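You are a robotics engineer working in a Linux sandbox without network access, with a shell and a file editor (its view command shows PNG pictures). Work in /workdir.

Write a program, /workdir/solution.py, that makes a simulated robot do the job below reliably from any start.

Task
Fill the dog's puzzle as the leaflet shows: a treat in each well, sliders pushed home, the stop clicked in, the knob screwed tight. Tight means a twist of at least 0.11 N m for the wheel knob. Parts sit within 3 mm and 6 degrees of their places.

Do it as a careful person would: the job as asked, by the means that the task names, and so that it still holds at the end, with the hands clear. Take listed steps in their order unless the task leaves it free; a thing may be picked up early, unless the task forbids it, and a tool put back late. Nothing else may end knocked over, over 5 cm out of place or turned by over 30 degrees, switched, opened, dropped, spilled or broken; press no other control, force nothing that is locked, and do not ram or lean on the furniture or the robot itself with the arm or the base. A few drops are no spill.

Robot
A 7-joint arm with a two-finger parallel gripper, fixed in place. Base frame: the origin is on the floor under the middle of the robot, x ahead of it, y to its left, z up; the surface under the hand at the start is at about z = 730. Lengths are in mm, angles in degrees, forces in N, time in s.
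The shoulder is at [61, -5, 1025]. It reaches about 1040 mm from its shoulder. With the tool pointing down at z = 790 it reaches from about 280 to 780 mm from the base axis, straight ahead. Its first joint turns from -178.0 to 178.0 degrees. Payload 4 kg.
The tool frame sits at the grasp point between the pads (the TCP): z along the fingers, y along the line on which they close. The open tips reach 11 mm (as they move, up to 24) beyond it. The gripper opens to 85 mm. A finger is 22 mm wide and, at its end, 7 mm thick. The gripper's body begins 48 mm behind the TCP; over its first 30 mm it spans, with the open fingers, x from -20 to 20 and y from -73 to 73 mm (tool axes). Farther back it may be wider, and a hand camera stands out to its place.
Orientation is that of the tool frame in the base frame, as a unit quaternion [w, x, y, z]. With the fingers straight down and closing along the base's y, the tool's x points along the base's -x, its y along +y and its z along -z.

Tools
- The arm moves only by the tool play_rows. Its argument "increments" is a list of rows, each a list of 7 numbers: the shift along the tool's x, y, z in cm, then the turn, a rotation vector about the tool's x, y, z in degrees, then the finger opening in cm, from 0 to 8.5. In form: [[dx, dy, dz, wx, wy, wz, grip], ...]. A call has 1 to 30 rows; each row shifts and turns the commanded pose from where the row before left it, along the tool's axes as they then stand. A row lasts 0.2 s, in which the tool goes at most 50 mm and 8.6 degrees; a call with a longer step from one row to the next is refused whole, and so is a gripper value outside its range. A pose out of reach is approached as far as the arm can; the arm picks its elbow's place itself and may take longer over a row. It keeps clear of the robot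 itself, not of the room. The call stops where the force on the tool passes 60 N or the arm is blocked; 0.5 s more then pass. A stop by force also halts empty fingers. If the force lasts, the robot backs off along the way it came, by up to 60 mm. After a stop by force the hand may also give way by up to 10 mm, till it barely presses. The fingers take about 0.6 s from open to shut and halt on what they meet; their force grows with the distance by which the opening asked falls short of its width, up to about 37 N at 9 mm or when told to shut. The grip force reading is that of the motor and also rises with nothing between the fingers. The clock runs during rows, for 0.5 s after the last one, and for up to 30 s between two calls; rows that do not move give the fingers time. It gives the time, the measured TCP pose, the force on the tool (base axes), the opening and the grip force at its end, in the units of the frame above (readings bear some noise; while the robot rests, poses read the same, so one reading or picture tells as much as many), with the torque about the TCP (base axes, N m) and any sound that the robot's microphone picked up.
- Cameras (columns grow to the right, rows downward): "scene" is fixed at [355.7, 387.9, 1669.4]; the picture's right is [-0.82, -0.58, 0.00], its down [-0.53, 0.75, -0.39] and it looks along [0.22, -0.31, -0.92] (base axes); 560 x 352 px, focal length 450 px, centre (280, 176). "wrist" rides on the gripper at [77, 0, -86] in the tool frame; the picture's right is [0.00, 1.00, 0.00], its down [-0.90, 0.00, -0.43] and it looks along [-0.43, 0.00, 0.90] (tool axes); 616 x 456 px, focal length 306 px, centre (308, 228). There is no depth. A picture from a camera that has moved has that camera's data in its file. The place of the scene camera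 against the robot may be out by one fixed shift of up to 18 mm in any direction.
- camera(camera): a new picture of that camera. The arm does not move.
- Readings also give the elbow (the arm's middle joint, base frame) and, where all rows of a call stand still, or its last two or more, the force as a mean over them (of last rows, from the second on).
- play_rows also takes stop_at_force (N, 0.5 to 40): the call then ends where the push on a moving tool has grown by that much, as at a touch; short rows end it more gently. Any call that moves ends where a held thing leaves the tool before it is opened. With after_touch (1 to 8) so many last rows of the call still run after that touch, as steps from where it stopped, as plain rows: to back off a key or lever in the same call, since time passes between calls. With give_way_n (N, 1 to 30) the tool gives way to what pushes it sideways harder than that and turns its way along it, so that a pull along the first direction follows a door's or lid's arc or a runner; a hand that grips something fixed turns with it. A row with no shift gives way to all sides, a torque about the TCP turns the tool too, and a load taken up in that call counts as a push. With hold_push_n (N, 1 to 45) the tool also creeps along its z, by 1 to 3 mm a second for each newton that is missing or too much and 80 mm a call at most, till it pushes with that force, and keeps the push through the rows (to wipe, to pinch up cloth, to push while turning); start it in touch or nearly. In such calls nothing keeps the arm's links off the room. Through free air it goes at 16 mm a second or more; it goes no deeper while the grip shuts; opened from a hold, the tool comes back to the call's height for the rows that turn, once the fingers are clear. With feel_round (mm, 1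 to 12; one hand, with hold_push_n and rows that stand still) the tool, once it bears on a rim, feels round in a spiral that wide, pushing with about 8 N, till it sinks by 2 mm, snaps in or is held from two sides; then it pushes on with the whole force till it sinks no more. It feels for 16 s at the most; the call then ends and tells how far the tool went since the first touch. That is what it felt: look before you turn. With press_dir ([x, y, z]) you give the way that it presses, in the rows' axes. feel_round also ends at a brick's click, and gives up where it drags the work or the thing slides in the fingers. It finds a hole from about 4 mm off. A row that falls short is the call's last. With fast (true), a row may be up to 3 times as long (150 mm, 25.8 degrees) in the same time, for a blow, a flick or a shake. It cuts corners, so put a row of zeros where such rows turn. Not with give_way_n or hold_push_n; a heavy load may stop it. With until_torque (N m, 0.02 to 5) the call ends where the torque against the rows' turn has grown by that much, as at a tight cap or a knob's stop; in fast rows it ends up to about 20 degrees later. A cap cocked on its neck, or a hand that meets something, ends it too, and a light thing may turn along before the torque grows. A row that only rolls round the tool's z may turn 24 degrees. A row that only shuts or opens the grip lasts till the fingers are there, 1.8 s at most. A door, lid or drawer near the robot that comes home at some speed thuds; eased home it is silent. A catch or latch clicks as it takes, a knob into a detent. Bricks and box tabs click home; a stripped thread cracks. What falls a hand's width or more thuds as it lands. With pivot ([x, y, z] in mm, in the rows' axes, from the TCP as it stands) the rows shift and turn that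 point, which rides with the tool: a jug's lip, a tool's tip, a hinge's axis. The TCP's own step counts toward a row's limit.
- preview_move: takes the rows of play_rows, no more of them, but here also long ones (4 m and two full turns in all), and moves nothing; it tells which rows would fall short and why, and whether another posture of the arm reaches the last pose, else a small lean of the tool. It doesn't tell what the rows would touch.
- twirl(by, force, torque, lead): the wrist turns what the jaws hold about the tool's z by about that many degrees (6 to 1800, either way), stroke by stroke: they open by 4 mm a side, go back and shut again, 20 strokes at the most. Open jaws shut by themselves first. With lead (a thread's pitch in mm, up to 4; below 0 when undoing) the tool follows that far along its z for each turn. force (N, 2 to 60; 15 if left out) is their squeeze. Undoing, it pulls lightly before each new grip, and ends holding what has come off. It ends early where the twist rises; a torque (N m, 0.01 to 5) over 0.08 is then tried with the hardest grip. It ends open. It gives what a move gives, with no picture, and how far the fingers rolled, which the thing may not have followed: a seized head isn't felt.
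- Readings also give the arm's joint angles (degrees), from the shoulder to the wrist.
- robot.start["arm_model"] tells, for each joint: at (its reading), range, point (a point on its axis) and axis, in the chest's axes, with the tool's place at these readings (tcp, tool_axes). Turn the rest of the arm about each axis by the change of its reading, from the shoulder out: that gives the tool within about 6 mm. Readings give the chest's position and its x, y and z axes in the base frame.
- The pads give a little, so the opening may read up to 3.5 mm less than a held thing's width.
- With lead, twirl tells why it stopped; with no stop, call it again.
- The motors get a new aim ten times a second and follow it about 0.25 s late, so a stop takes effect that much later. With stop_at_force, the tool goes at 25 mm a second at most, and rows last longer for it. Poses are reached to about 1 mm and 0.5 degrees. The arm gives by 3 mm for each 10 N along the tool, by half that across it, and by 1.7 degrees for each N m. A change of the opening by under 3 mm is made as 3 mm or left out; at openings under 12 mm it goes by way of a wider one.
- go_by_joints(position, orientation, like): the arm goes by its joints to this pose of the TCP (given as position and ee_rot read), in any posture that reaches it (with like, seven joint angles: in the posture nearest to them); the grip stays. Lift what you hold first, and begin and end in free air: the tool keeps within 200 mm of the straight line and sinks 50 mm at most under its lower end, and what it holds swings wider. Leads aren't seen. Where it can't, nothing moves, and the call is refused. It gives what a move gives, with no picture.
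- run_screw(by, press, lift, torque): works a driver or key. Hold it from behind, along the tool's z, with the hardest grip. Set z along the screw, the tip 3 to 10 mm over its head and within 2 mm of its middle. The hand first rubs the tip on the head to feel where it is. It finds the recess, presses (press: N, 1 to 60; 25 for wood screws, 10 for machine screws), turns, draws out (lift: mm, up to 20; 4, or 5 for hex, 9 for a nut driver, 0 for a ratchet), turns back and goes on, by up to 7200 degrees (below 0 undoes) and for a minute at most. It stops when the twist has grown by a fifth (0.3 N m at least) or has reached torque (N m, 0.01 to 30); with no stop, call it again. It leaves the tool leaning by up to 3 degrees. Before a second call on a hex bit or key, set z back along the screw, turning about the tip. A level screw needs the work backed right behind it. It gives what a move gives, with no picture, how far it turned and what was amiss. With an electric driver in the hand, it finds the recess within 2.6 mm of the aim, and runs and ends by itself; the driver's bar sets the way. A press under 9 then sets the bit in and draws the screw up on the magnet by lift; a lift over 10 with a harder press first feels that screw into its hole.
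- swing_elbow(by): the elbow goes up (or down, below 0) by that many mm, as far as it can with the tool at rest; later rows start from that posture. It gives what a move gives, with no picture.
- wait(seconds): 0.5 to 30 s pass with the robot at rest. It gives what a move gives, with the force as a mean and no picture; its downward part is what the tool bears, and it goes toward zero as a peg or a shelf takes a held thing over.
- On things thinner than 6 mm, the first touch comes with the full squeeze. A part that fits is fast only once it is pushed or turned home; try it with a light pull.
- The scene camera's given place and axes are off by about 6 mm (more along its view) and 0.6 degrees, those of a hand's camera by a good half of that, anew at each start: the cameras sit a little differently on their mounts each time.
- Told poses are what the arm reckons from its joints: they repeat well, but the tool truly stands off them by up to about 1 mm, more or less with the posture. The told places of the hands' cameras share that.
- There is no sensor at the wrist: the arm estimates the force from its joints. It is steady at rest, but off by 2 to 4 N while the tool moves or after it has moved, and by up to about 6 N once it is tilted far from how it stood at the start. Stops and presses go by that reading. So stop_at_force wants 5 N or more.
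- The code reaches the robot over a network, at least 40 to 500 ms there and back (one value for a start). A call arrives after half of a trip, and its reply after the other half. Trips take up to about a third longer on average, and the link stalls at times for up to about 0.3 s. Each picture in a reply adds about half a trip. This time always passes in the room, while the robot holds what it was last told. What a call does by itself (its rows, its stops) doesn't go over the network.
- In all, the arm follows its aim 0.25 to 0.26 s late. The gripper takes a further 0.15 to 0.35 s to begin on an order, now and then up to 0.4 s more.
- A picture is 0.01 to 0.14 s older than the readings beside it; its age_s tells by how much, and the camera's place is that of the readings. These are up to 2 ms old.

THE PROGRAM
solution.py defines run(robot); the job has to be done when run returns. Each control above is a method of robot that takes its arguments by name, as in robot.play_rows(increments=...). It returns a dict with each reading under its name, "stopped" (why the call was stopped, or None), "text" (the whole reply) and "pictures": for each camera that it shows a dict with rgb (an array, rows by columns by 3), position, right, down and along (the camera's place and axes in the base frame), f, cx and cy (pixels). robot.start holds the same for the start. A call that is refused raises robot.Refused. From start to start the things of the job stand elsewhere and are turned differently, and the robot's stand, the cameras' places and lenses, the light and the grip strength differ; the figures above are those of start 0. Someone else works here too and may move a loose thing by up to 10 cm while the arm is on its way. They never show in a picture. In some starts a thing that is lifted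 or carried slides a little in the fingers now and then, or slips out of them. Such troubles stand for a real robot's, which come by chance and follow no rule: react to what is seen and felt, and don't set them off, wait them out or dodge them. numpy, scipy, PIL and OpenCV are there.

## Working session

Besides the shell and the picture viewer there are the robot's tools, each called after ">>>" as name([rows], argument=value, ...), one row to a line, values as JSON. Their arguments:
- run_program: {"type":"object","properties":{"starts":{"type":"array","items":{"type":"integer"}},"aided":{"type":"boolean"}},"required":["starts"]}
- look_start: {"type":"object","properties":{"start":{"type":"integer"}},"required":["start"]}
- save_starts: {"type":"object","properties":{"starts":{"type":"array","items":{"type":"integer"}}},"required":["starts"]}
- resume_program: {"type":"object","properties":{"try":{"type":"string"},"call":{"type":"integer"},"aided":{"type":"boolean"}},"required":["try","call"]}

Start 0 reads:
time: 0.0
position: [537.0, -84.3, 995.7]
ee_rot: [0.001, -0.001, 1.0, 0.0]
contact_force: [0.0, 0.0, 0.0]
torque: [0.0, 0.0, 0.0]
grip_width: 85.1
finger_force: 0.1
joint angles: [15.7, 29.6, 41.9, 83.1, -19.9, 74.9, -152.3]
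elbow: [265.0, 50.9, 1388.9]
chest position: [0.1, -0.1, 1024.7]
chest axes: [[1.0, 0.0004, 0.0], [-0.0004, 1.0, 0.0], [0.0, 0.0, 1.0]]
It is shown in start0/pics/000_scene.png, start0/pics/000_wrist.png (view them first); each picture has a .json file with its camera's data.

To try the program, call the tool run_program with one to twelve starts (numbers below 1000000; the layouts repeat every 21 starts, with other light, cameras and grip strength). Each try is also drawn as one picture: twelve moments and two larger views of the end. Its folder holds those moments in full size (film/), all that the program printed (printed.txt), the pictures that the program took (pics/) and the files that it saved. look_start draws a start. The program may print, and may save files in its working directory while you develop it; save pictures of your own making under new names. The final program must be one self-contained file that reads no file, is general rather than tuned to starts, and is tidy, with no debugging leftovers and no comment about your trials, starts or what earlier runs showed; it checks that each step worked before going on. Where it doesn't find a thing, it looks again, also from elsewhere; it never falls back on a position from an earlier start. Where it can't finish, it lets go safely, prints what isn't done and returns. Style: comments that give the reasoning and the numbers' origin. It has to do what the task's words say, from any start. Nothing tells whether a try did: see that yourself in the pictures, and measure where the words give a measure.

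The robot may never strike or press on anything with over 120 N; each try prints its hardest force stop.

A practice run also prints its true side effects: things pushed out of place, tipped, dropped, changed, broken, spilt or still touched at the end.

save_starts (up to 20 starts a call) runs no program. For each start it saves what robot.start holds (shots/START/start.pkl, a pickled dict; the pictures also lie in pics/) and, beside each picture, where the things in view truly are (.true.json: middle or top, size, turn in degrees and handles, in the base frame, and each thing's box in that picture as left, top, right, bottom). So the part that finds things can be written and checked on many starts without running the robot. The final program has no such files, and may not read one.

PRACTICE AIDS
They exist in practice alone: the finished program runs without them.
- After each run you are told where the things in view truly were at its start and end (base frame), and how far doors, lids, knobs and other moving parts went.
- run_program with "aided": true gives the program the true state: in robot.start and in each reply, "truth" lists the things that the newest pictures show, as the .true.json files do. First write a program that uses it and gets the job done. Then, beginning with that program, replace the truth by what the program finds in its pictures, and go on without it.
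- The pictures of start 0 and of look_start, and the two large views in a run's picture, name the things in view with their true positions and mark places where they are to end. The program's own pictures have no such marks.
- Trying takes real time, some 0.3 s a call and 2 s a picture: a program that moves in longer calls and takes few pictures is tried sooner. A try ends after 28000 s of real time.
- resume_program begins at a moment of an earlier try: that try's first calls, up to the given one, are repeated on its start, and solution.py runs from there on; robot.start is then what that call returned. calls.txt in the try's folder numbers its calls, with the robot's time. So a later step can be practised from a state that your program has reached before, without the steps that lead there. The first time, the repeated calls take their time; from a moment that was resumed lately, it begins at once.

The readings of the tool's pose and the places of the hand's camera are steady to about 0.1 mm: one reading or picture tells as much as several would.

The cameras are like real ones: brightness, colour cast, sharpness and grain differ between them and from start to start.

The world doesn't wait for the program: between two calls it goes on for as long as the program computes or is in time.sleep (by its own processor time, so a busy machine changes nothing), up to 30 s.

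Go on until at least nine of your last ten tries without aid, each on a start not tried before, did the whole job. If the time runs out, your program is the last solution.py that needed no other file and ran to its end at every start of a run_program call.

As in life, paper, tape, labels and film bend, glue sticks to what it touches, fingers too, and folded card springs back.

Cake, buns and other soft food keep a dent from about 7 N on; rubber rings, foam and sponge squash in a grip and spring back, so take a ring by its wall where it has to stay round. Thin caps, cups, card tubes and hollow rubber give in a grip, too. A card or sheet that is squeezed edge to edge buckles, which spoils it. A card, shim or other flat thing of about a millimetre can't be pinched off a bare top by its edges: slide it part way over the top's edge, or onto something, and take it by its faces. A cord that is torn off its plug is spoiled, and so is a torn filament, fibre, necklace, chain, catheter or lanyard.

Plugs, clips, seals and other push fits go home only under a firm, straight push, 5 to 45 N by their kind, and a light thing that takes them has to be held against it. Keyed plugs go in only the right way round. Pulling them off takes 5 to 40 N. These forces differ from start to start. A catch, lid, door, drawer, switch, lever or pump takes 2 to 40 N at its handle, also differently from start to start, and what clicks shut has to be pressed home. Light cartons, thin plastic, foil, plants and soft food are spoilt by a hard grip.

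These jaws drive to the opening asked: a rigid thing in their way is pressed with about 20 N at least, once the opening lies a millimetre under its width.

```bash
cd /workdir; ls -laR . | head -50; cat start0/pics/*.json; nproc; free -g; python3 -V; python3 -c "import cv2,scipy,numpy;print(cv2.__version__,scipy.__version__,numpy.__version__)"
```

```text
.:
total 16
drwxr-xr-x  4 agent agent 4096 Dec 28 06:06 .
drwxr-xr-x 22 root  root  4096 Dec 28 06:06 ..
drwxr-xr-x  2 agent agent 4096 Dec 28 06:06 pics
drwxr-xr-x  3 agent agent 4096 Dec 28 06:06 start0

./pics:
total 8
drwxr-xr-x 2 agent agent 4096 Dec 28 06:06 .
drwxr-xr-x 4 agent agent 4096 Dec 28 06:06 ..

./start0:
total 12
drwxr-xr-x 3 agent agent 4096 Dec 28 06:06 .
drwxr-xr-x 4 agent agent 4096 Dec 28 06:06 ..
drwxr-xr-x 2 agent agent 4096 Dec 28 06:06 pics

./start0/pics:
total 760
drwxr-xr-x 2 agent agent   4096 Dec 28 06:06 .
drwxr-xr-x 3 agent agent   4096 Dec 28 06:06 ..
-rw-r--r-- 1 agent agent    196 Jan  1  1970 000_scene.json
-rw-r--r-- 1 agent agent 339569 Jan  1  1970 000_scene.png
-rw-r--r-- 1 agent agent    193 Jan  1  1970 000_wrist.json
-rw-r--r-- 1 agent agent 421358 Jan  1  1970 000_wrist.png
{"position": [355.7, 387.9, 1669.4], "right": [-0.8157, -0.5784, 0.0], "down": [-0.5337, 0.7527, -0.3855], "along": [0.223, -0.3145, -0.9227], "f": 450.4, "cx": 280.0, "cy": 176.0, "age_s": 0.081}{"position": [459.9, -84.8, 1081.9], "right": [-0.0016, 1.0, 0.0004], "down": [0.9022, 0.0013, 0.4312], "along": [0.4312, 0.0011, -0.9022], "f": 305.9, "cx": 308.0, "cy": 228.0, "age_s": 0.086}2
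               total        used        free      shared  buff/cache   available
Mem:               3           0           3           0           0           3
Swap:              0           0           0
Python 3.13.15
4.12.0 1.16.1 2.3.5
```

View /workdir/start0/pics/000_scene.png

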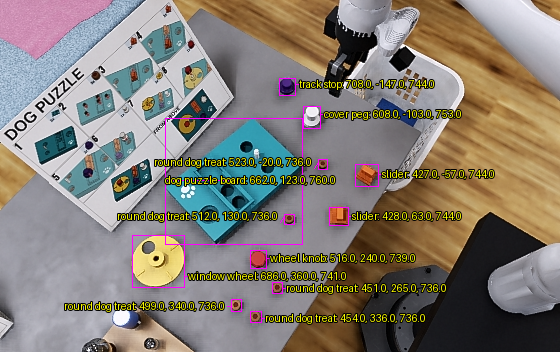

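View /workdir/start0/pics/000_wrist.png

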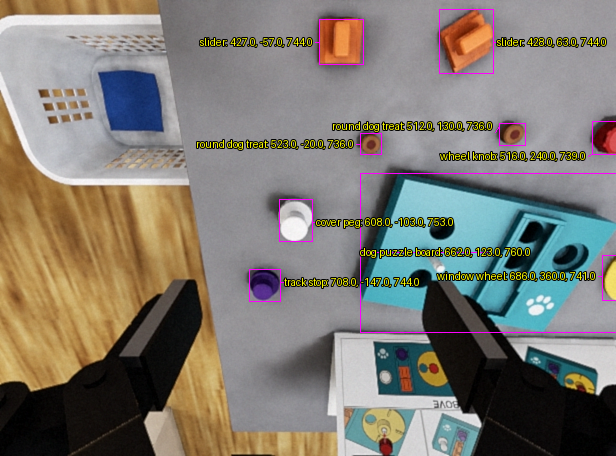

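>>> save_starts(starts=[0,1,2,3,4,5,6,7,8,9,10,11,12,13,14,15,16,17,18,19])

```text
shots/0: start.pkl, pics/000_scene.true.json, pics/000_wrist.true.json
shots/1: start.pkl, pics/000_scene.true.json, pics/000_wrist.true.json
shots/2: start.pkl, pics/000_scene.true.json, pics/000_wrist.true.json
shots/3: start.pkl, pics/000_scene.true.json, pics/000_wrist.true.json
shots/4: start.pkl, pics/000_scene.true.json, pics/000_wrist.true.json
shots/5: start.pkl, pics/000_scene.true.json, pics/000_wrist.true.json
shots/6: start.pkl, pics/000_scene.true.json, pics/000_wrist.true.json
shots/7: start.pkl, pics/000_scene.true.json, pics/000_wrist.true.json
shots/8: start.pkl, pics/000_scene.true.json, pics/000_wrist.true.json
shots/9: start.pkl, pics/000_scene.true.json, pics/000_wrist.true.json
shots/10: start.pkl, pics/000_scene.true.json, pics/000_wrist.true.json
shots/11: start.pkl, pics/000_scene.true.json, pics/000_wrist.true.json
shots/12: start.pkl, pics/000_scene.true.json, pics/000_wrist.true.json
shots/13: start.pkl, pics/000_scene.true.json, pics/000_wrist.true.json
shots/14: start.pkl, pics/000_scene.true.json, pics/000_wrist.true.json
shots/15: start.pkl, pics/000_scene.true.json, pics/000_wrist.true.json
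shots/16: start.pkl, pics/000_scene.true.json, pics/000_wrist.true.json
shots/17: start.pkl, pics/000_scene.true.json, pics/000_wrist.true.json
shots/18: start.pkl, pics/000_scene.true.json, pics/000_wrist.true.json
shots/19: start.pkl, pics/000_scene.true.json, pics/000_wrist.true.json
```

```bash
cd /workdir; ls -R shots | head -30; cat shots/0/pics/*.true.json; python3 -c "
import pickle
d=pickle.load(open('shots/0/start.pkl','rb'))
for k,v in d.items():
    if k!='pictures': print(k,repr(v))
print({k:{a:(b.shape if hasattr(b,'shape') and a=='rgb' else b) for a,b in v.items()} for k,v in d['pictures'].items()})
"
```

```text
shots:
0
1
10
11
12
13
14
15
16
17
18
19
2
3
4
5
6
7
8
9

shots/0:
pics
start.pkl

shots/0/pics:
000_scene.json
000_scene.png
000_scene.true.json
{"time_s": 0.0, "things": [{"name": "dog puzzle board", "centre": [662.0, 123.0, 760.0], "size": [254.0, 164.0, 61.0], "yaw": 78.0, "tilt": 0, "foot_top_z": [730.0, 791.0], "box": [165, 118, 302, 244]}, {"name": "round dog treat", "centre": [499.0, 340.0, 736.0], "size": [21.0, 20.0, 12.0], "yaw": -91.0, "tilt": 0, "foot_top_z": [730.0, 742.0], "box": [231, 299, 241, 311]}, {"name": "round dog treat", "centre": [512.0, 130.0, 736.0], "size": [21.0, 20.0, 12.0], "yaw": 179.0, "tilt": 0, "foot_top_z": [730.0, 742.0], "box": [284, 214, 294, 224]}, {"name": "round dog treat", "centre": [523.0, -20.0, 736.0], "size": [21.0, 20.0, 12.0], "yaw": 41.0, "tilt": 0, "foot_top_z": [730.0, 742.0], "box": [318, 159, 327, 169]}, {"name": "round dog treat", "centre": [451.0, 265.0, 736.0], "size": [21.0, 20.0, 12.0], "yaw": 41.0, "tilt": 0, "foot_top_z": [730.0, 742.0], "box": [272, 282, 282, 293]}, {"name": "round dog treat", "centre": [454.0, 336.0, 736.0], "size": [21.0, 20.0, 12.0], "yaw": 35.0, "tilt": 0, "foot_top_z":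 [730.0, 742.0], "box": [250, 311, 261, 322]}, {"name": "window wheel", "centre": [686.0, 360.0, 741.0], "size": [108.0, 105.0, 22.0], "yaw": -15.0, "tilt": 0, "foot_top_z": [730.0, 752.0], "box": [132, 235, 184, 287]}, {"name": "slider", "centre": [427.0, -57.0, 744.0], "size": [40.0, 36.0, 28.0], "yaw": 90.0, "tilt": 0, "foot_top_z": [730.0, 758.0], "box": [355, 164, 378, 186]}, {"name": "slider", "centre": [428.0, 63.0, 744.0], "size": [40.0, 36.0, 28.0], "yaw": 31.0, "tilt": 0, "foot_top_z": [730.0, 758.0], "box": [329, 207, 348, 225]}, {"name": "cover peg", "centre": [608.0, -103.0, 753.0], "size": [40.0, 40.0, 46.0], "yaw": 71.0, "tilt": 0, "foot_top_z": [730.0, 776.0], "box": [303, 106, 320, 128]}, {"name": "wheel knob", "centre": [516.0, 240.0, 739.0], "size": [32.0, 32.0, 18.0], "yaw": 70.0, "tilt": 0, "foot_top_z": [730.0, 748.0], "box": [250, 250, 266, 268]}, {"name": "track stop", "centre": [708.0, -147.0, 744.0], "size": [40.0, 39.0, 28.0], "yaw": 151.0, "tilt": 0, "foot_top_z": [730.0, 758.0], "box": [279, 78, 295, 95]}]}{"time_s": 0.0, "things": [{"name": "dog puzzle board", "centre": [662.0, 123.0, 760.0], "size": [254.0, 164.0, 61.0], "yaw": 78.0, "tilt": 0, "foot_top_z": [730.0, 791.0], "box": [360, 173, 616, 332]}, {"name": "round dog treat", "centre": [499.0, 340.0, 736.0], "size": [21.0, 20.0, 12.0], "yaw": -91.0, "tilt": 0, "foot_top_z": [730.0, 742.0]}, {"name": "round dog treat", "centre": [512.0, 130.0, 736.0], "size": [21.0, 20.0, 12.0], "yaw": 179.0, "tilt": 0, "foot_top_z": [730.0, 742.0], "box": [499, 123, 525, 145]}, {"name": "round dog treat", "centre": [523.0, -20.0, 736.0], "size": [21.0, 20.0, 12.0], "yaw": 41.0, "tilt": 0, "foot_top_z": [730.0, 742.0], "box": [360, 133, 381, 154]}, {"name": "round dog treat", "centre": [451.0, 265.0, 736.0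], "size": [21.0, 20.0, 12.0], "yaw": 41.0, "tilt": 0, "foot_top_z": [730.0, 742.0]}, {"name": "round dog treat", "centre": [454.0, 336.0, 736.0], "size": [21.0, 20.0, 12.0], "yaw": 35.0, "tilt": 0, "foot_top_z": [730.0, 742.0]}, {"name": "window wheel", "centre": [686.0, 360.0, 741.0], "size": [108.0, 105.0, 22.0], "yaw": -15.0, "tilt": 0, "foot_top_z": [730.0, 752.0], "box": [602, 255, 616, 300]}, {"name": "slider", "centre": [427.0, -57.0, 744.0], "size": [40.0, 36.0, 28.0], "yaw": 90.0, "tilt": 0, "foot_top_z": [730.0, 758.0], "box": [319, 19, 363, 64]}, {"name": "slider", "centre": [428.0, 63.0, 744.0], "size": [40.0, 36.0, 28.0], "yaw": 31.0, "tilt": 0, "foot_top_z": [730.0, 758.0], "box": [439, 9, 493, 73]}, {"name": "cover peg", "centre": [608.0, -103.0, 753.0], "size": [40.0, 40.0, 46.0], "yaw": 71.0, "tilt": 0, "foot_top_z": [730.0, 776.0], "box": [279, 199, 312, 241]}, {"name": "wheel knob", "centre": [516.0, 240.0, 739.0], "size": [32.0, 32.0, 18.0], "yaw": 70.0, "tilt": 0, "foot_top_z": [730.0, 748.0], "box": [592, 121, 616, 154]}, {"name": "track stop", "centre": [708.0, -147.0, 744.0], "size": [40.0, 39.0, 28.0], "yaw": 151.0, "tilt": 0, "foot_top_z": [730.0, 758.0], "box": [249, 269, 280, 301]}]}stopped None
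text 'time: 0.0\nposition: [537.0, -84.3, 995.7]\nee_rot: [0.001, -0.001, 1.0, 0.0]\ncontact_force: [0.0, 0.0, 0.0]\ntorque: [0.0, 0.0, 0.0]\ngrip_width: 85.1\nfinger_force: 0.1\njoint angles: [15.7, 29.6, 41.9, 83.1, -19.9, 74.9, -152.3]\nelbow: [265.0, 50.9, 1388.9]\nchest position: [0.1, -0.1, 1024.7]\nchest axes: [[1.0, 0.0004, 0.0], [-0.0004, 1.0, 0.0], [0.0, 0.0, 1.0]]'
time 0.0
position [537.0, -84.3, 995.7]
ee_rot [0.001, -0.001, 1.0, 0.0]
contact_force [0.0, 0.0, 0.0]
torque [0.0, 0.0, 0.0]
grip_width 85.1
finger_force 0.1
joint angles [15.7, 29.6, 41.9, 83.1, -19.9, 74.9, -152.3]
elbow [265.0, 50.9, 1388.9]
chest position [0.1, -0.1, 1024.7]
chest axes [[1.0, 0.0004, 0.0], [-0.0004, 1.0, 0.0], [0.0, 0.0, 1.0]]
arm_model {'at': [15.7, 29.55, 41.89, 83.06, -19.95, 74.88, -152.3], 'range': [[-175.0, 175.0], [-126.0, 126.0], [-175.0, 175.0], [2.0, 145.0], [-175.0, 175.0], [-117.0, 117.0], [-175.0, 175.0]], 'point': [[60.0, 0.0, -128.4], [61.5, -5.2, 0.0], [163.1, 16.8, 183.0], [265.2, 50.4, 363.9], [445.9, -37.4, 307.8], [536.6, -84.7, 280.3], [536.9, -84.6, 112.8]], 'axis': [[0.0, 0.0, 1.0], [-0.2706, 0.9627, 0.0], [-0.4748, -0.1335, -0.8699], [0.3577, 0.8738, -0.3293], [-0.8556, 0.448, 0.2594], [0.4639, 0.8859, 0.0001], [-0.0014, 0.0006, 1.0]], 'slides': [False, False, False, False, False, False, False], 'tcp': [537.1, -84.7, -29.2], 'tool_axes': [[-1.0, -0.001, -0.0014], [-0.001, 1.0, -0.0006], [0.0014, -0.0006, -1.0]]}
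{'scene': {'position': array([ 355.7,  387.9, 1669.4]), 'right': array([-0.8157, -0.5784,  0.    ]), 'down': array([-0.5337,  0.7527, -0.3855]), 'along': array([ 0.223 , -0.3145, -0.9227]), 'f': 450.4, 'cx': 280.0, 'cy': 176.0, 'age_s': 0.081, 'rgb': (352, 560, 3)}, 'wrist': {'position': array([ 459.9,  -84.8, 1081.9]), 'right': array([-1.6e-03,  1.0e+00,  4.0e-04]), 'down': array([0.9022, 0.0013, 0.4312]), 'along': array([ 0.4312,  0.0011, -0.9022]), 'f': 305.9, 'cx': 308.0, 'cy': 228.0, 'age_s': 0.086, 'rgb': (456, 616, 3)}}
```

```bash
cd /workdir; mkdir -p v; python3 -c "
import pickle,numpy as np,cv2
def L(i): return pickle.load(open(f'shots/{i}/start.pkl','rb'))
for part,rng in enumerate([range(0,9),range(9,18)]):
    ims=[L(i)['pictures']['scene']['rgb'] for i in rng]
    print([im.shape for im in ims])
    ims=[cv2.resize(im,(560,352)) for im in ims]
    g=np.vstack([np.hstack(ims[k*3:k*3+3]) for k in range(3)])
    cv2.imwrite(f'v/sc{part}.png',g[...,::-1])
im=L(0)['pictures']['scene']['rgb']
cv2.imwrite('v/a.png',cv2.resize(im[0:300,0:330],None,fx=4,fy=4,interpolation=cv2.INTER_CUBIC)[...,::-1])
"
```

```text
[(352, 560, 3), (352, 560, 3), (352, 560, 3), (352, 560, 3), (352, 560, 3), (352, 560, 3), (352, 560, 3), (352, 560, 3), (352, 560, 3)]
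[(352, 560, 3), (352, 560, 3), (352, 560, 3), (352, 560, 3), (352, 560, 3), (352, 560, 3), (352, 560, 3), (352, 560, 3), (352, 560, 3)]
```

View /workdir/v/a.png

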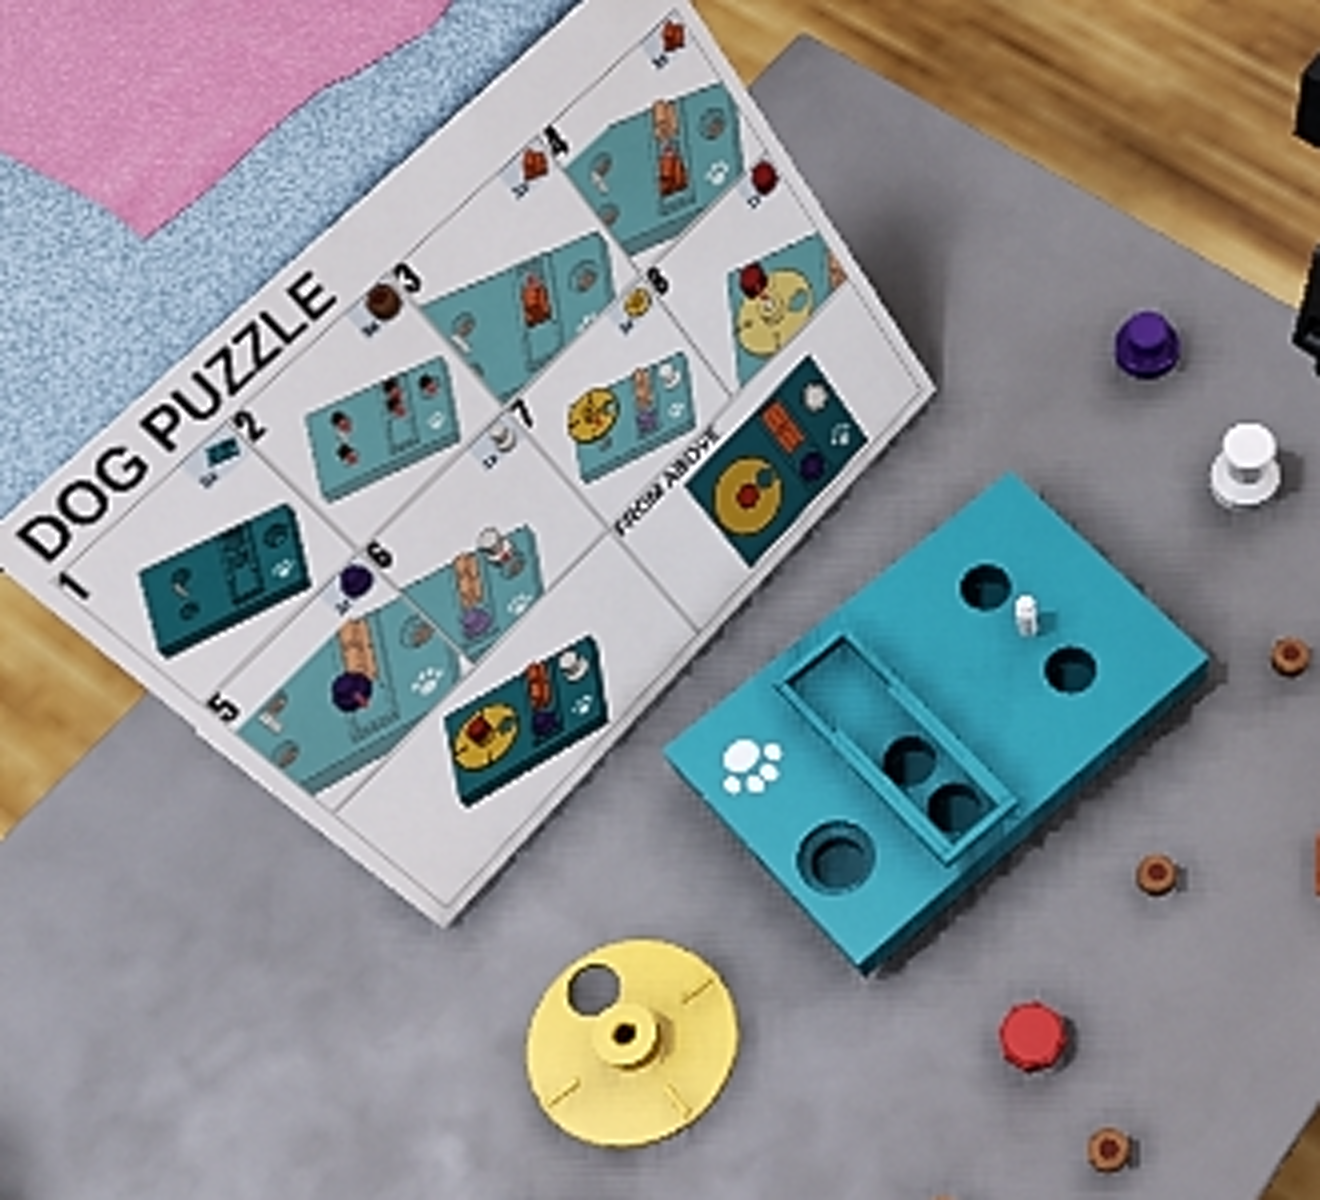

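View /workdir/v/sc0.png

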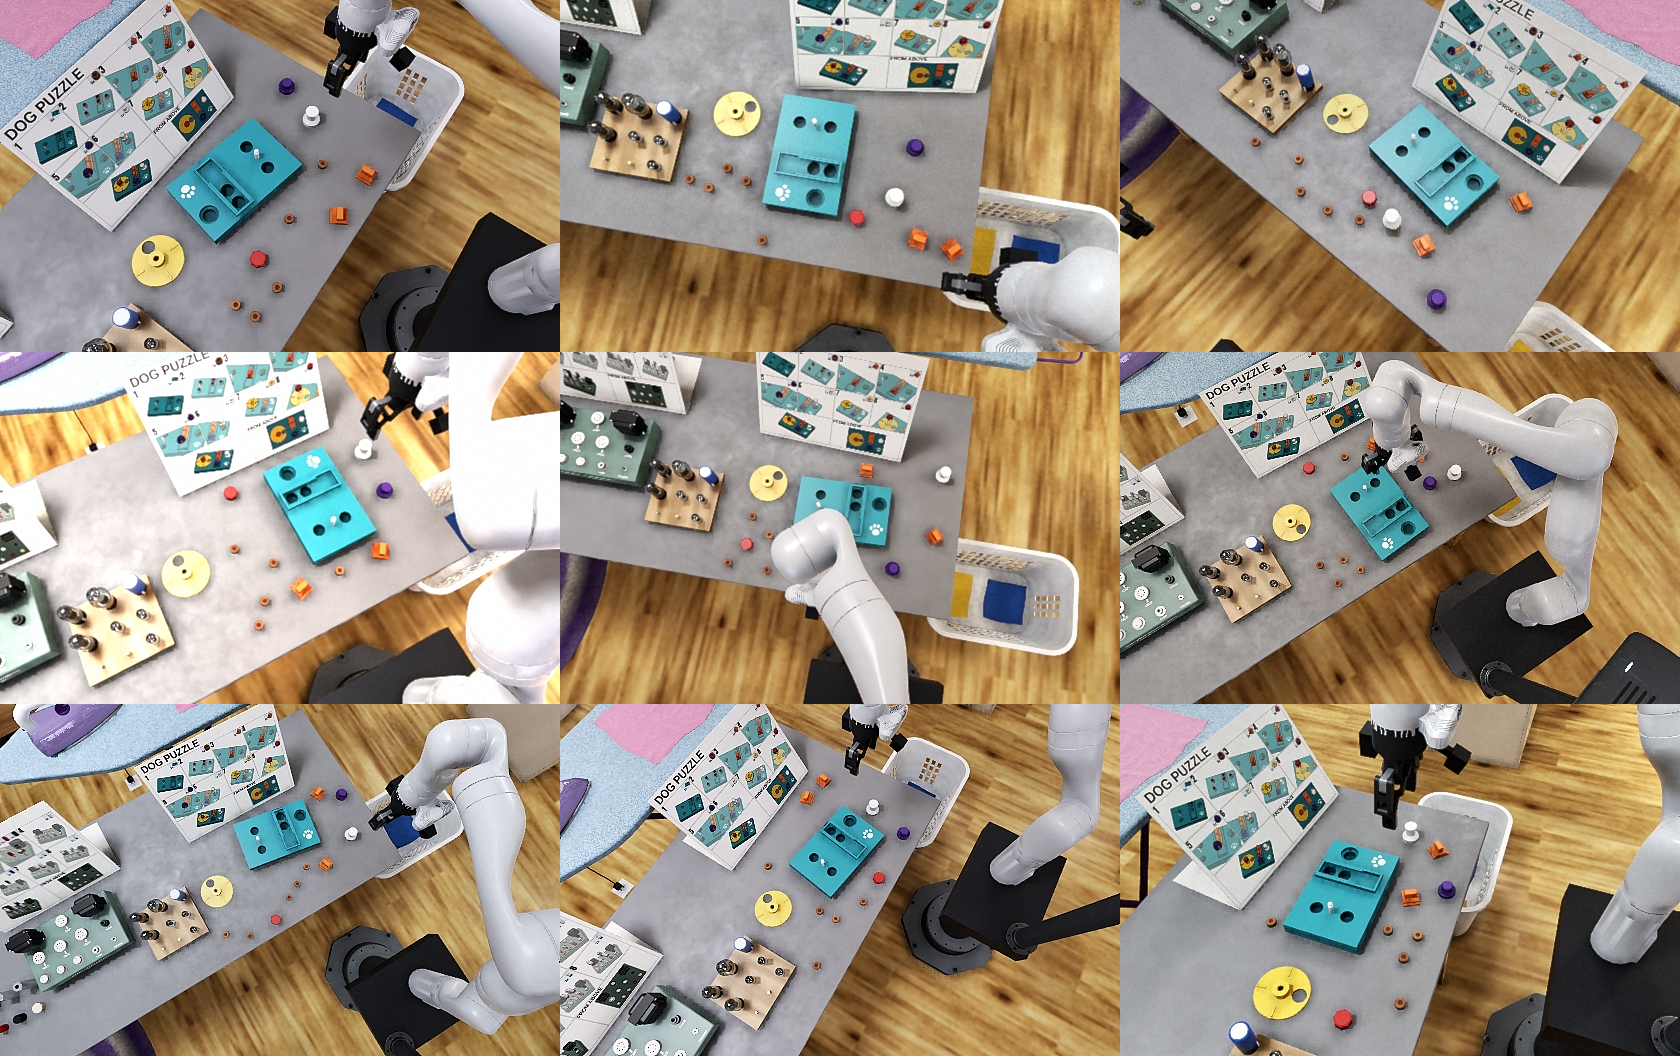

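View /workdir/v/sc1.png

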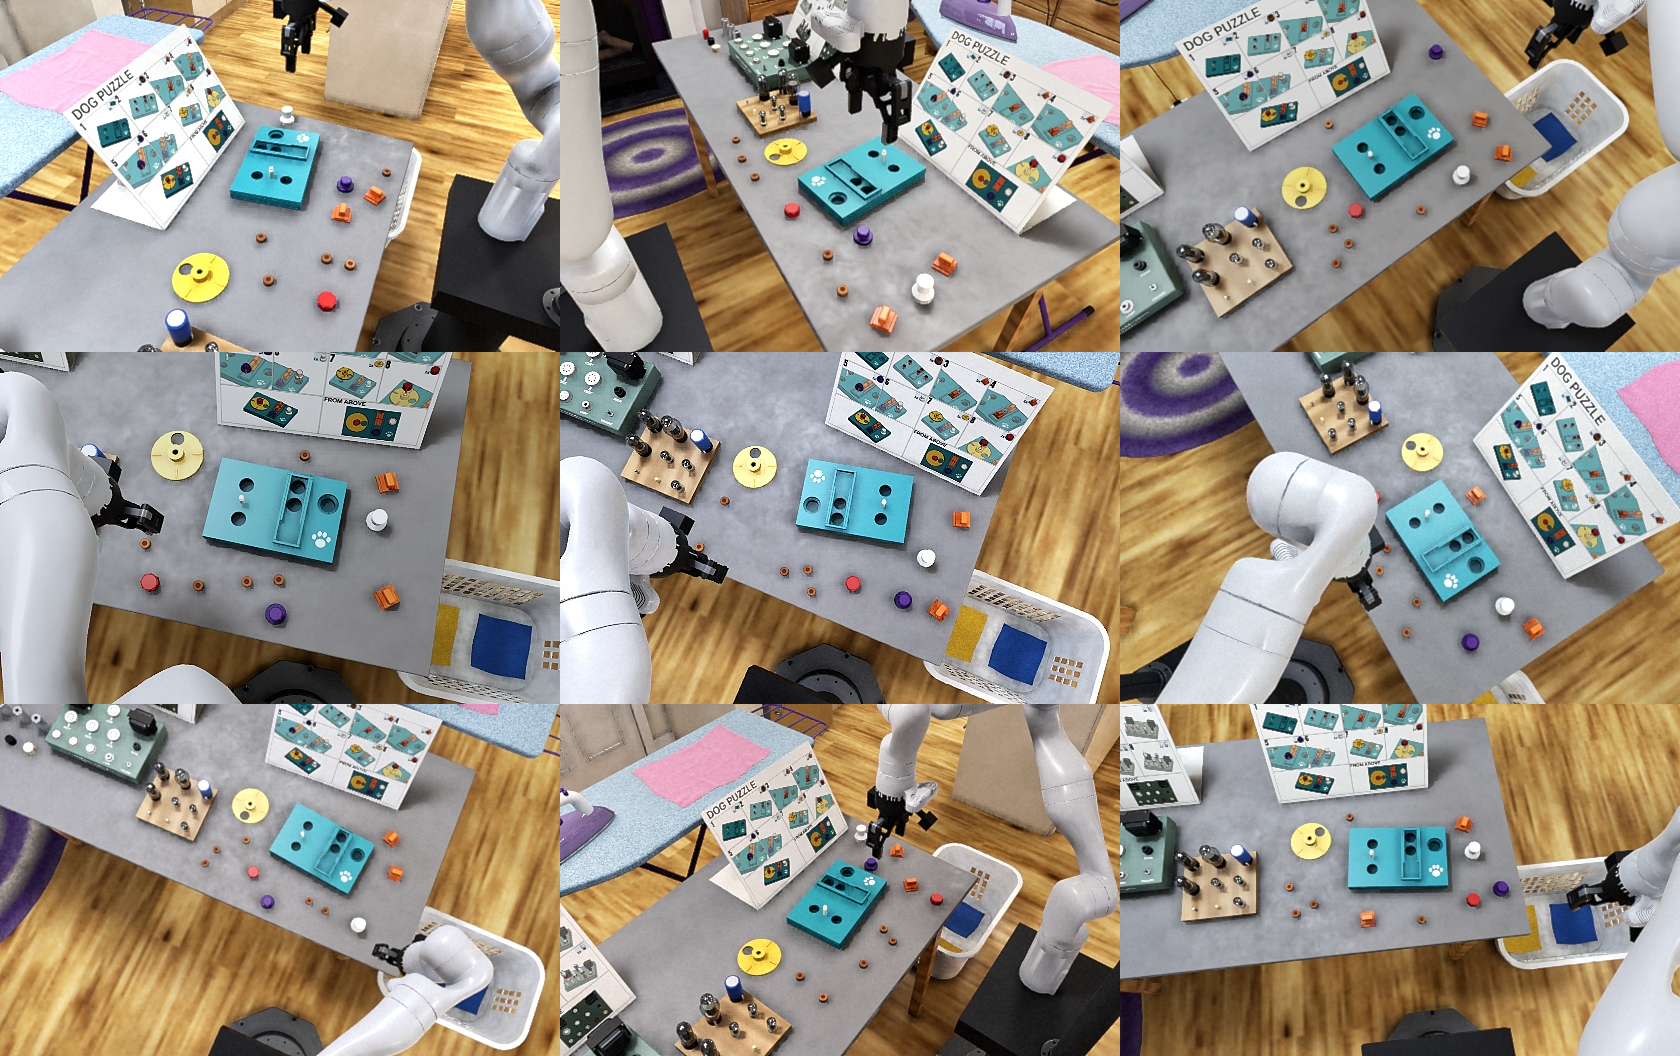

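```bash
cd /workdir; python3 -c "
import pickle,json,numpy as np
for i in range(20):
    d=pickle.load(open(f'shots/{i}/start.pkl','rb'))
    T=json.load(open(f'shots/{i}/pics/000_scene.true.json'))['things']
    print(i,d['position'],d['ee_rot'],d['joint angles'],d['chest position'],d['pictures']['wrist']['f'],d['pictures']['wrist']['rgb'].shape)
    print('    ',' | '.join(f\"{t['name'].split()[-1]} {t['centre'][0]:.0f},{t['centre'][1]:.0f}\"+(f\",{t['yaw']:.0f} {t['size']} {t['foot_top_z']}\" if 'board' in t['name'] else '') for t in T))
"
```

```text
0 [537.0, -84.3, 995.7] [0.001, -0.001, 1.0, 0.0] [15.7, 29.6, 41.9, 83.1, -19.9, 74.9, -152.3] [0.1, -0.1, 1024.7] 305.9 (456, 616, 3)
     board 662,123,78 [254.0, 164.0, 61.0] [730.0, 791.0] | treat 499,340 | treat 512,130 | treat 523,-20 | treat 451,265 | treat 454,336 | wheel 686,360 | slider 427,-57 | slider 428,63 | peg 608,-103 | knob 516,240 | stop 708,-147
1 [439.1, -109.9, 1065.6] [0.0, 0.0, 1.0, 0.0] [5.4, 12.1, 27.4, 90.2, -5.7, 79.0, -157.4] [-0.0, -0.0, 1024.8] 305.9 (456, 616, 3)
     board 665,210,-180 [254.0, 164.0, 61.0] [730.0, 791.0] | treat 552,419 | treat 602,389 | treat 581,340 | treat 459,278 | treat 564,466 | wheel 733,396 | slider 520,-57 | slider 510,-133 | peg 601,8 | knob 543,83 | stop 723,-22
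2 [256.9, 364.1, 1048.5] [0.0, -0.001, 1.0, 0.0] [61.2, 14.9, -0.2, 88.6, 0.0, 76.5, 118.6] [0.2, 0.1, 1024.9] 305.9 (456, 616, 3)
     board 722,118,-99 [254.0, 164.0, 61.0] [730.0, 791.0] | treat 540,367 | treat 510,476 | treat 518,163 | treat 486,309 | treat 492,232 | wheel 700,363 | slider 774,-89 | slider 563,20 | peg 562,107 | knob 570,179 | stop 489,-69 | valve 575,487
3 [513.1, -135.1, 1033.7] [0.001, -0.001, 1.0, 0.0] [10.4, 26.5, 43.3, 80.5, -18.1, 80.0, -146.9] [-0.1, 0.1, 1024.8] 305.9 (456, 616, 3)
     board 545,-23,0 [254.0, 164.0, 61.0] [730.0, 791.0] | treat 378,13 | treat 535,203 | treat 464,137 | treat 395,195 | treat 354,230 | wheel 534,326 | slider 383,109 | slider 375,-95 | peg 619,-196 | knob 668,150 | stop 502,-187 | leaflet 817,54
4 [373.8, 209.3, 984.5] [0.0, -0.001, 1.0, 0.0] [12.2, 15.2, -26.8, 102.7, 7.6, 63.8, 138.5] [-0.1, -0.1, 1024.6] 305.9 (456, 616, 3)
     board 568,203,-88 [254.0, 164.0, 61.0] [730.0, 791.0] | treat 470,391 | treat 388,171 | treat 373,377 | treat 375,486 | treat 513,448 | wheel 618,427 | slider 704,155 | slider 543,-61 | peg 722,-62 | knob 433,446 | stop 434,42 | valve 475,587
5 [523.2, 125.6, 1015.7] [0.0, 0.0, 1.0, 0.001] [-14.0, 33.0, -50.0, 79.1, 25.1, 79.3, 144.0] [-0.0, 0.0, 1025.0] 305.9 (456, 616, 3)
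     board 506,185,-176 [254.0, 164.0, 61.0] [730.0, 791.0] | treat 386,322 | treat 460,410 | treat 389,394 | treat 697,185 | treat 437,347 | wheel 610,416 | slider 685,89 | slider 586,-4 | peg 479,-58 | knob 722,292 | stop 494,18 | leaflet 866,220
6 [537.1, -83.6, 1004.0] [-0.001, 0.0, 1.0, -0.001] [15.1, 29.0, 40.7, 81.9, -18.9, 76.2, -153.4] [0.0, -0.2, 1024.8] 305.9 (456, 616, 3)
     board 718,151,-99 [254.0, 164.0, 61.0] [730.0, 791.0] | treat 513,464 | treat 537,177 | treat 469,399 | treat 513,224 | treat 571,120 | wheel 653,421 | slider 776,-52 | slider 546,59 | peg 589,-68 | knob 471,300 | stop 729,-121
7 [541.9, 43.9, 995.1] [0.0, 0.0, 1.0, 0.0] [-25.4, 35.9, -53.6, 80.8, 28.9, 77.7, 150.9] [-0.1, -0.1, 1024.8] 305.9 (456, 616, 3)
     board 527,202,-99 [254.0, 164.0, 61.0] [730.0, 791.0] | treat 424,385 | treat 476,387 | treat 404,523 | treat 685,348 | treat 380,300 | wheel 597,449 | slider 708,87 | slider 696,3 | peg 503,18 | knob 376,213 | stop 379,43 | leaflet 862,204
8 [484.6, 100.8, 1076.9] [0.0, -0.002, 1.0, 0.0] [-24.0, 27.9, -61.1, 78.8, 24.2, 87.1, 144.8] [-0.1, 0.1, 1025.0] 305.9 (456, 616, 3)
     board 625,65,-90 [254.0, 164.0, 61.0] [730.0, 791.0] | treat 441,113 | treat 452,171 | treat 426,264 | treat 504,120 | treat 743,184 | wheel 646,316 | slider 470,-132 | slider 488,23 | peg 546,-153 | knob 514,328 | stop 417,-22
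9 [555.5, -66.3, 995.6] [0.001, -0.001, 1.0, 0.0] [31.5, 46.4, 80.4, 80.3, -45.6, 89.8, -135.0] [0.2, -0.0, 1024.9] 305.9 (456, 616, 3)
     board 571,10,-81 [254.0, 164.0, 61.0] [730.0, 791.0] | treat 329,222 | treat 376,226 | treat 517,229 | treat 462,316 | treat 319,-73 | wheel 586,357 | slider 381,99 | slider 326,17 | peg 626,-182 | knob 346,316 | stop 399,11 | leaflet 821,83
10 [477.8, -65.8, 1056.0] [0.0, -0.001, 1.0, 0.0] [16.9, 17.2, 35.7, 86.8, -10.2, 79.2, -160.4] [-0.0, -0.1, 1024.6] 305.9 (456, 616, 3)
     board 595,127,-171 [254.0, 164.0, 61.0] [730.0, 791.0] | treat 403,-112 | treat 377,344 | treat 379,263 | treat 418,-27 | treat 391,428 | wheel 485,319 | slider 604,-159 | slider 436,-197 | peg 527,-188 | knob 409,118 | stop 503,-22
11 [412.3, -203.8, 1086.1] [0.0, 0.0, 1.0, 0.0] [-4.0, 14.0, 34.6, 85.0, -7.9, 83.5, -141.3] [0.0, -0.1, 1024.8] 305.9 (456, 616, 3)
     board 559,49,-89 [254.0, 164.0, 61.0] [730.0, 791.0] | treat 707,145 | treat 400,322 | treat 472,284 | treat 421,274 | treat 387,91 | wheel 599,285 | slider 492,-178 | slider 382,-164 | peg 396,-38 | knob 476,217 | stop 719,-211
12 [400.3, 367.4, 980.0] [0.001, 0.0, 1.0, 0.0] [47.4, 28.9, 0.5, 80.3, -0.2, 70.7, 133.2] [-0.0, 0.0, 1024.9] 305.9 (456, 616, 3)
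     board 525,165,-90 [254.0, 164.0, 61.0] [730.0, 791.0] | treat 408,402 | treat 350,279 | treat 654,133 | treat 393,131 | treat 377,190 | wheel 601,389 | slider 405,-78 | slider 632,-43 | peg 547,-33 | knob 336,371 | stop 328,122 | valve 425,537 | valve 481,537 | capacitor 545,528 | valve 481,593
13 [333.9, 315.9, 1077.2] [0.0, 0.0, 1.0, 0.0] [48.9, 14.7, 0.1, 83.5, -0.1, 81.7, 131.2] [0.1, 0.1, 1025.0] 305.9 (456, 616, 3)
     board 605,139,102 [254.0, 164.0, 61.0] [730.0, 791.0] | treat 365,438 | treat 389,229 | treat 489,431 | treat 413,180 | treat 370,153 | wheel 597,401 | slider 663,-112 | slider 441,-134 | peg 542,-64 | knob 423,71 | stop 432,-50 | valve 475,537 | valve 531,537 | capacitor 595,528 | bulb 473,595
14 [450.5, 92.7, 1086.5] [0.001, 0.0, 1.0, 0.0] [-32.6, 26.0, -71.3, 83.6, 24.6, 87.7, 142.2] [-0.0, 0.1, 1024.9] 305.9 (456, 616, 3)
     board 669,117,-89 [254.0, 164.0, 61.0] [730.0, 791.0] | treat 501,129 | treat 538,20 | treat 560,383 | treat 545,167 | treat 482,-27 | wheel 755,342 | slider 807,170 | slider 738,-172 | peg 708,-94 | knob 582,297 | stop 596,-121
15 [477.0, -101.5, 1053.7] [0.001, -0.002, 1.0, 0.0] [12.3, 18.3, 36.6, 86.1, -11.0, 79.1, -154.8] [0.1, -0.0, 1024.7] 305.9 (456, 616, 3)
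     board 728,156,-96 [254.0, 164.0, 61.0] [730.0, 791.0] | treat 665,367 | treat 567,78 | treat 556,447 | treat 605,434 | treat 574,131 | wheel 767,399 | slider 748,-66 | slider 840,-18 | peg 567,-22 | knob 586,309 | stop 524,237
16 [448.3, 102.4, 1036.4] [0.001, 0.001, 1.0, 0.001] [-34.1, 43.1, -92.5, 91.0, 43.1, 90.8, 121.5] [0.0, -0.1, 1024.8] 305.9 (456, 616, 3)
     board 585,104,-84 [254.0, 164.0, 61.0] [730.0, 791.0] | treat 439,355 | treat 417,222 | treat 519,343 | treat 397,121 | treat 438,103 | wheel 638,360 | slider 463,-75 | slider 568,-170 | peg 694,-157 | knob 377,-70 | stop 597,-73
17 [374.7, -266.8, 1013.4] [0.001, -0.001, 1.0, -0.001] [-30.3, 16.0, 13.4, 94.1, -3.9, 70.3, -135.4] [0.4, 0.1, 1024.7] 305.9 (456, 616, 3)
     board 609,84,-95 [254.0, 164.0, 61.0] [730.0, 791.0] | treat 562,371 | treat 509,310 | treat 440,42 | treat 747,202 | treat 490,356 | wheel 688,311 | slider 457,177 | slider 691,-107 | peg 606,-115 | knob 476,-96 | stop 498,-172
18 [495.2, -223.7, 1056.6] [0.001, 0.0, 1.0, 0.0] [-6.3, 26.8, 35.2, 73.4, -15.2, 84.3, -139.9] [-0.1, 0.1, 1024.8] 305.9 (456, 616, 3)
     board 735,87,-90 [254.0, 164.0, 61.0] [730.0, 791.0] | treat 613,345 | treat 606,124 | treat 565,370 | treat 493,319 | treat 598,175 | wheel 795,325 | slider 528,93 | slider 669,-97 | peg 599,-8 | knob 551,257 | stop 563,-217
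19 [409.9, 280.9, 1020.5] [0.0, 0.0, 1.0, 0.0] [27.8, 21.4, -15.6, 85.6, 5.9, 73.8, 136.0] [-0.0, -0.1, 1024.8] 305.9 (456, 616, 3)
     board 663,119,-90 [254.0, 164.0, 61.0] [730.0, 791.0] | treat 489,10 | treat 519,321 | treat 786,119 | treat 479,380 | treat 502,56 | wheel 661,363 | slider 697,-78 | slider 524,196 | peg 540,-163 | knob 478,509 | stop 519,-70 | valve 575,487 | bulb 573,545 | capacitor 695,478 | valve 631,543
```

>>> look_start(start=20)

```text
time: 0.0
position: [301.4, 347.0, 1056.9]
ee_rot: [0.0, -0.001, 1.0, -0.001]
contact_force: [0.0, 0.0, 0.0]
torque: [0.0, 0.0, 0.0]
grip_width: 85.2
finger_force: 0.0
joint angles: [53.9, 15.9, -1.5, 85.6, 0.5, 78.5, 124.6]
elbow: [131.9, 89.9, 1429.1]
chest position: [-0.0, 0.0, 1024.9]
chest axes: [[1.0, 0.0004, 0.0], [-0.0004, 1.0, 0.0], [0.0, 0.0, 1.0]]
pictures: runs/002_start20/pics/000_scene.png, runs/002_start20/pics/000_wrist.png
```

View /workdir/runs/002_start20/pics/000_scene.png

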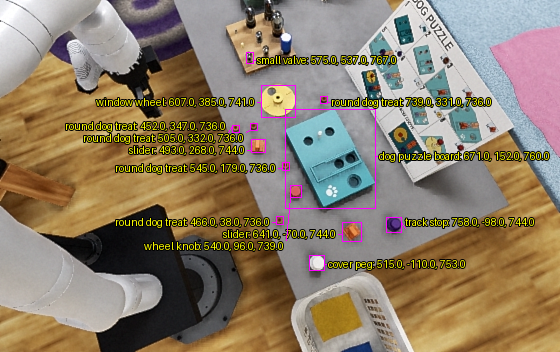

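```bash
cd /workdir; python3 -c "
import pickle,json,numpy as np,cv2
for i in [3,5,7,9,12,19]:
    T=json.load(open(f'shots/{i}/pics/000_scene.true.json'))['things']
    for t in T[11:]:
        if t['name'] not in ('track stop',): print(i,t)
def L(i): return pickle.load(open(f'shots/{i}/start.pkl','rb'))
ims=[L(i)['pictures']['wrist']['rgb'] for i in [3,4,5,7,8,9]]
g=np.vstack([np.hstack(ims[k*3:k*3+3]) for k in range(2)])
cv2.imwrite(f'v/a.png',g[...,::-1])
"
```

```text
3 {'name': 'puzzle leaflet', 'centre': [817.0, 54.0, 863.0], 'size': [420.0, 193.0, 265.0], 'yaw': -90.0, 'tilt': 0, 'foot_top_z': [730.0, 995.0], 'box': [121, 0, 329, 144]}
5 {'name': 'puzzle leaflet', 'centre': [866.0, 220.0, 863.0], 'size': [420.0, 193.0, 265.0], 'yaw': -92.0, 'tilt': 0, 'foot_top_z': [730.0, 995.0], 'box': [79, 0, 252, 126]}
7 {'name': 'puzzle leaflet', 'centre': [862.0, 204.0, 863.0], 'size': [420.0, 193.0, 265.0], 'yaw': -91.0, 'tilt': 0, 'foot_top_z': [730.0, 995.0], 'box': [88, 0, 248, 167]}
9 {'name': 'puzzle leaflet', 'centre': [821.0, 83.0, 863.0], 'size': [420.0, 193.0, 265.0], 'yaw': -88.0, 'tilt': 0, 'foot_top_z': [730.0, 995.0], 'box': [63, 24, 245, 231]}
12 {'name': 'small valve', 'centre': [425.0, 537.0, 767.0], 'size': [21.0, 21.0, 52.0], 'yaw': -90.0, 'tilt': 0, 'foot_top_z': [741.0, 793.0]}
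12 {'name': 'small valve', 'centre': [481.0, 537.0, 767.0], 'size': [21.0, 21.0, 52.0], 'yaw': -90.0, 'tilt': 0, 'foot_top_z': [741.0, 793.0]}
12 {'name': 'capacitor', 'centre': [545.0, 528.0, 777.0], 'size': [34.0, 34.0, 78.0], 'yaw': -70.0, 'tilt': 0, 'foot_top_z': [737.0, 816.0], 'box': [80, 92, 108, 107]}
12 {'name': 'small valve', 'centre': [481.0, 593.0, 767.0], 'size': [21.0, 21.0, 52.0], 'yaw': -90.0, 'tilt': 0, 'foot_top_z': [741.0, 793.0]}
19 {'name': 'small valve', 'centre': [575.0, 487.0, 767.0], 'size': [21.0, 21.0, 52.0], 'yaw': -90.0, 'tilt': 0, 'foot_top_z': [741.0, 793.0]}
19 {'name': 'pilot bulb', 'centre': [573.0, 545.0, 753.0], 'size': [10.0, 10.0, 26.0], 'yaw': -90.0, 'tilt': 0, 'foot_top_z': [740.0, 766.0]}
19 {'name': 'capacitor', 'centre': [695.0, 478.0, 777.0], 'size': [34.0, 34.0, 78.0], 'yaw': -70.0, 'tilt': 0, 'foot_top_z': [737.0, 816.0], 'box': [207, 73, 221, 94]}
19 {'name': 'small valve', 'centre': [631.0, 543.0, 767.0], 'size': [21.0, 21.0, 52.0], 'yaw': -90.0, 'tilt': 0, 'foot_top_z': [741.0, 793.0], 'box': [181, 88, 189, 96]}
```

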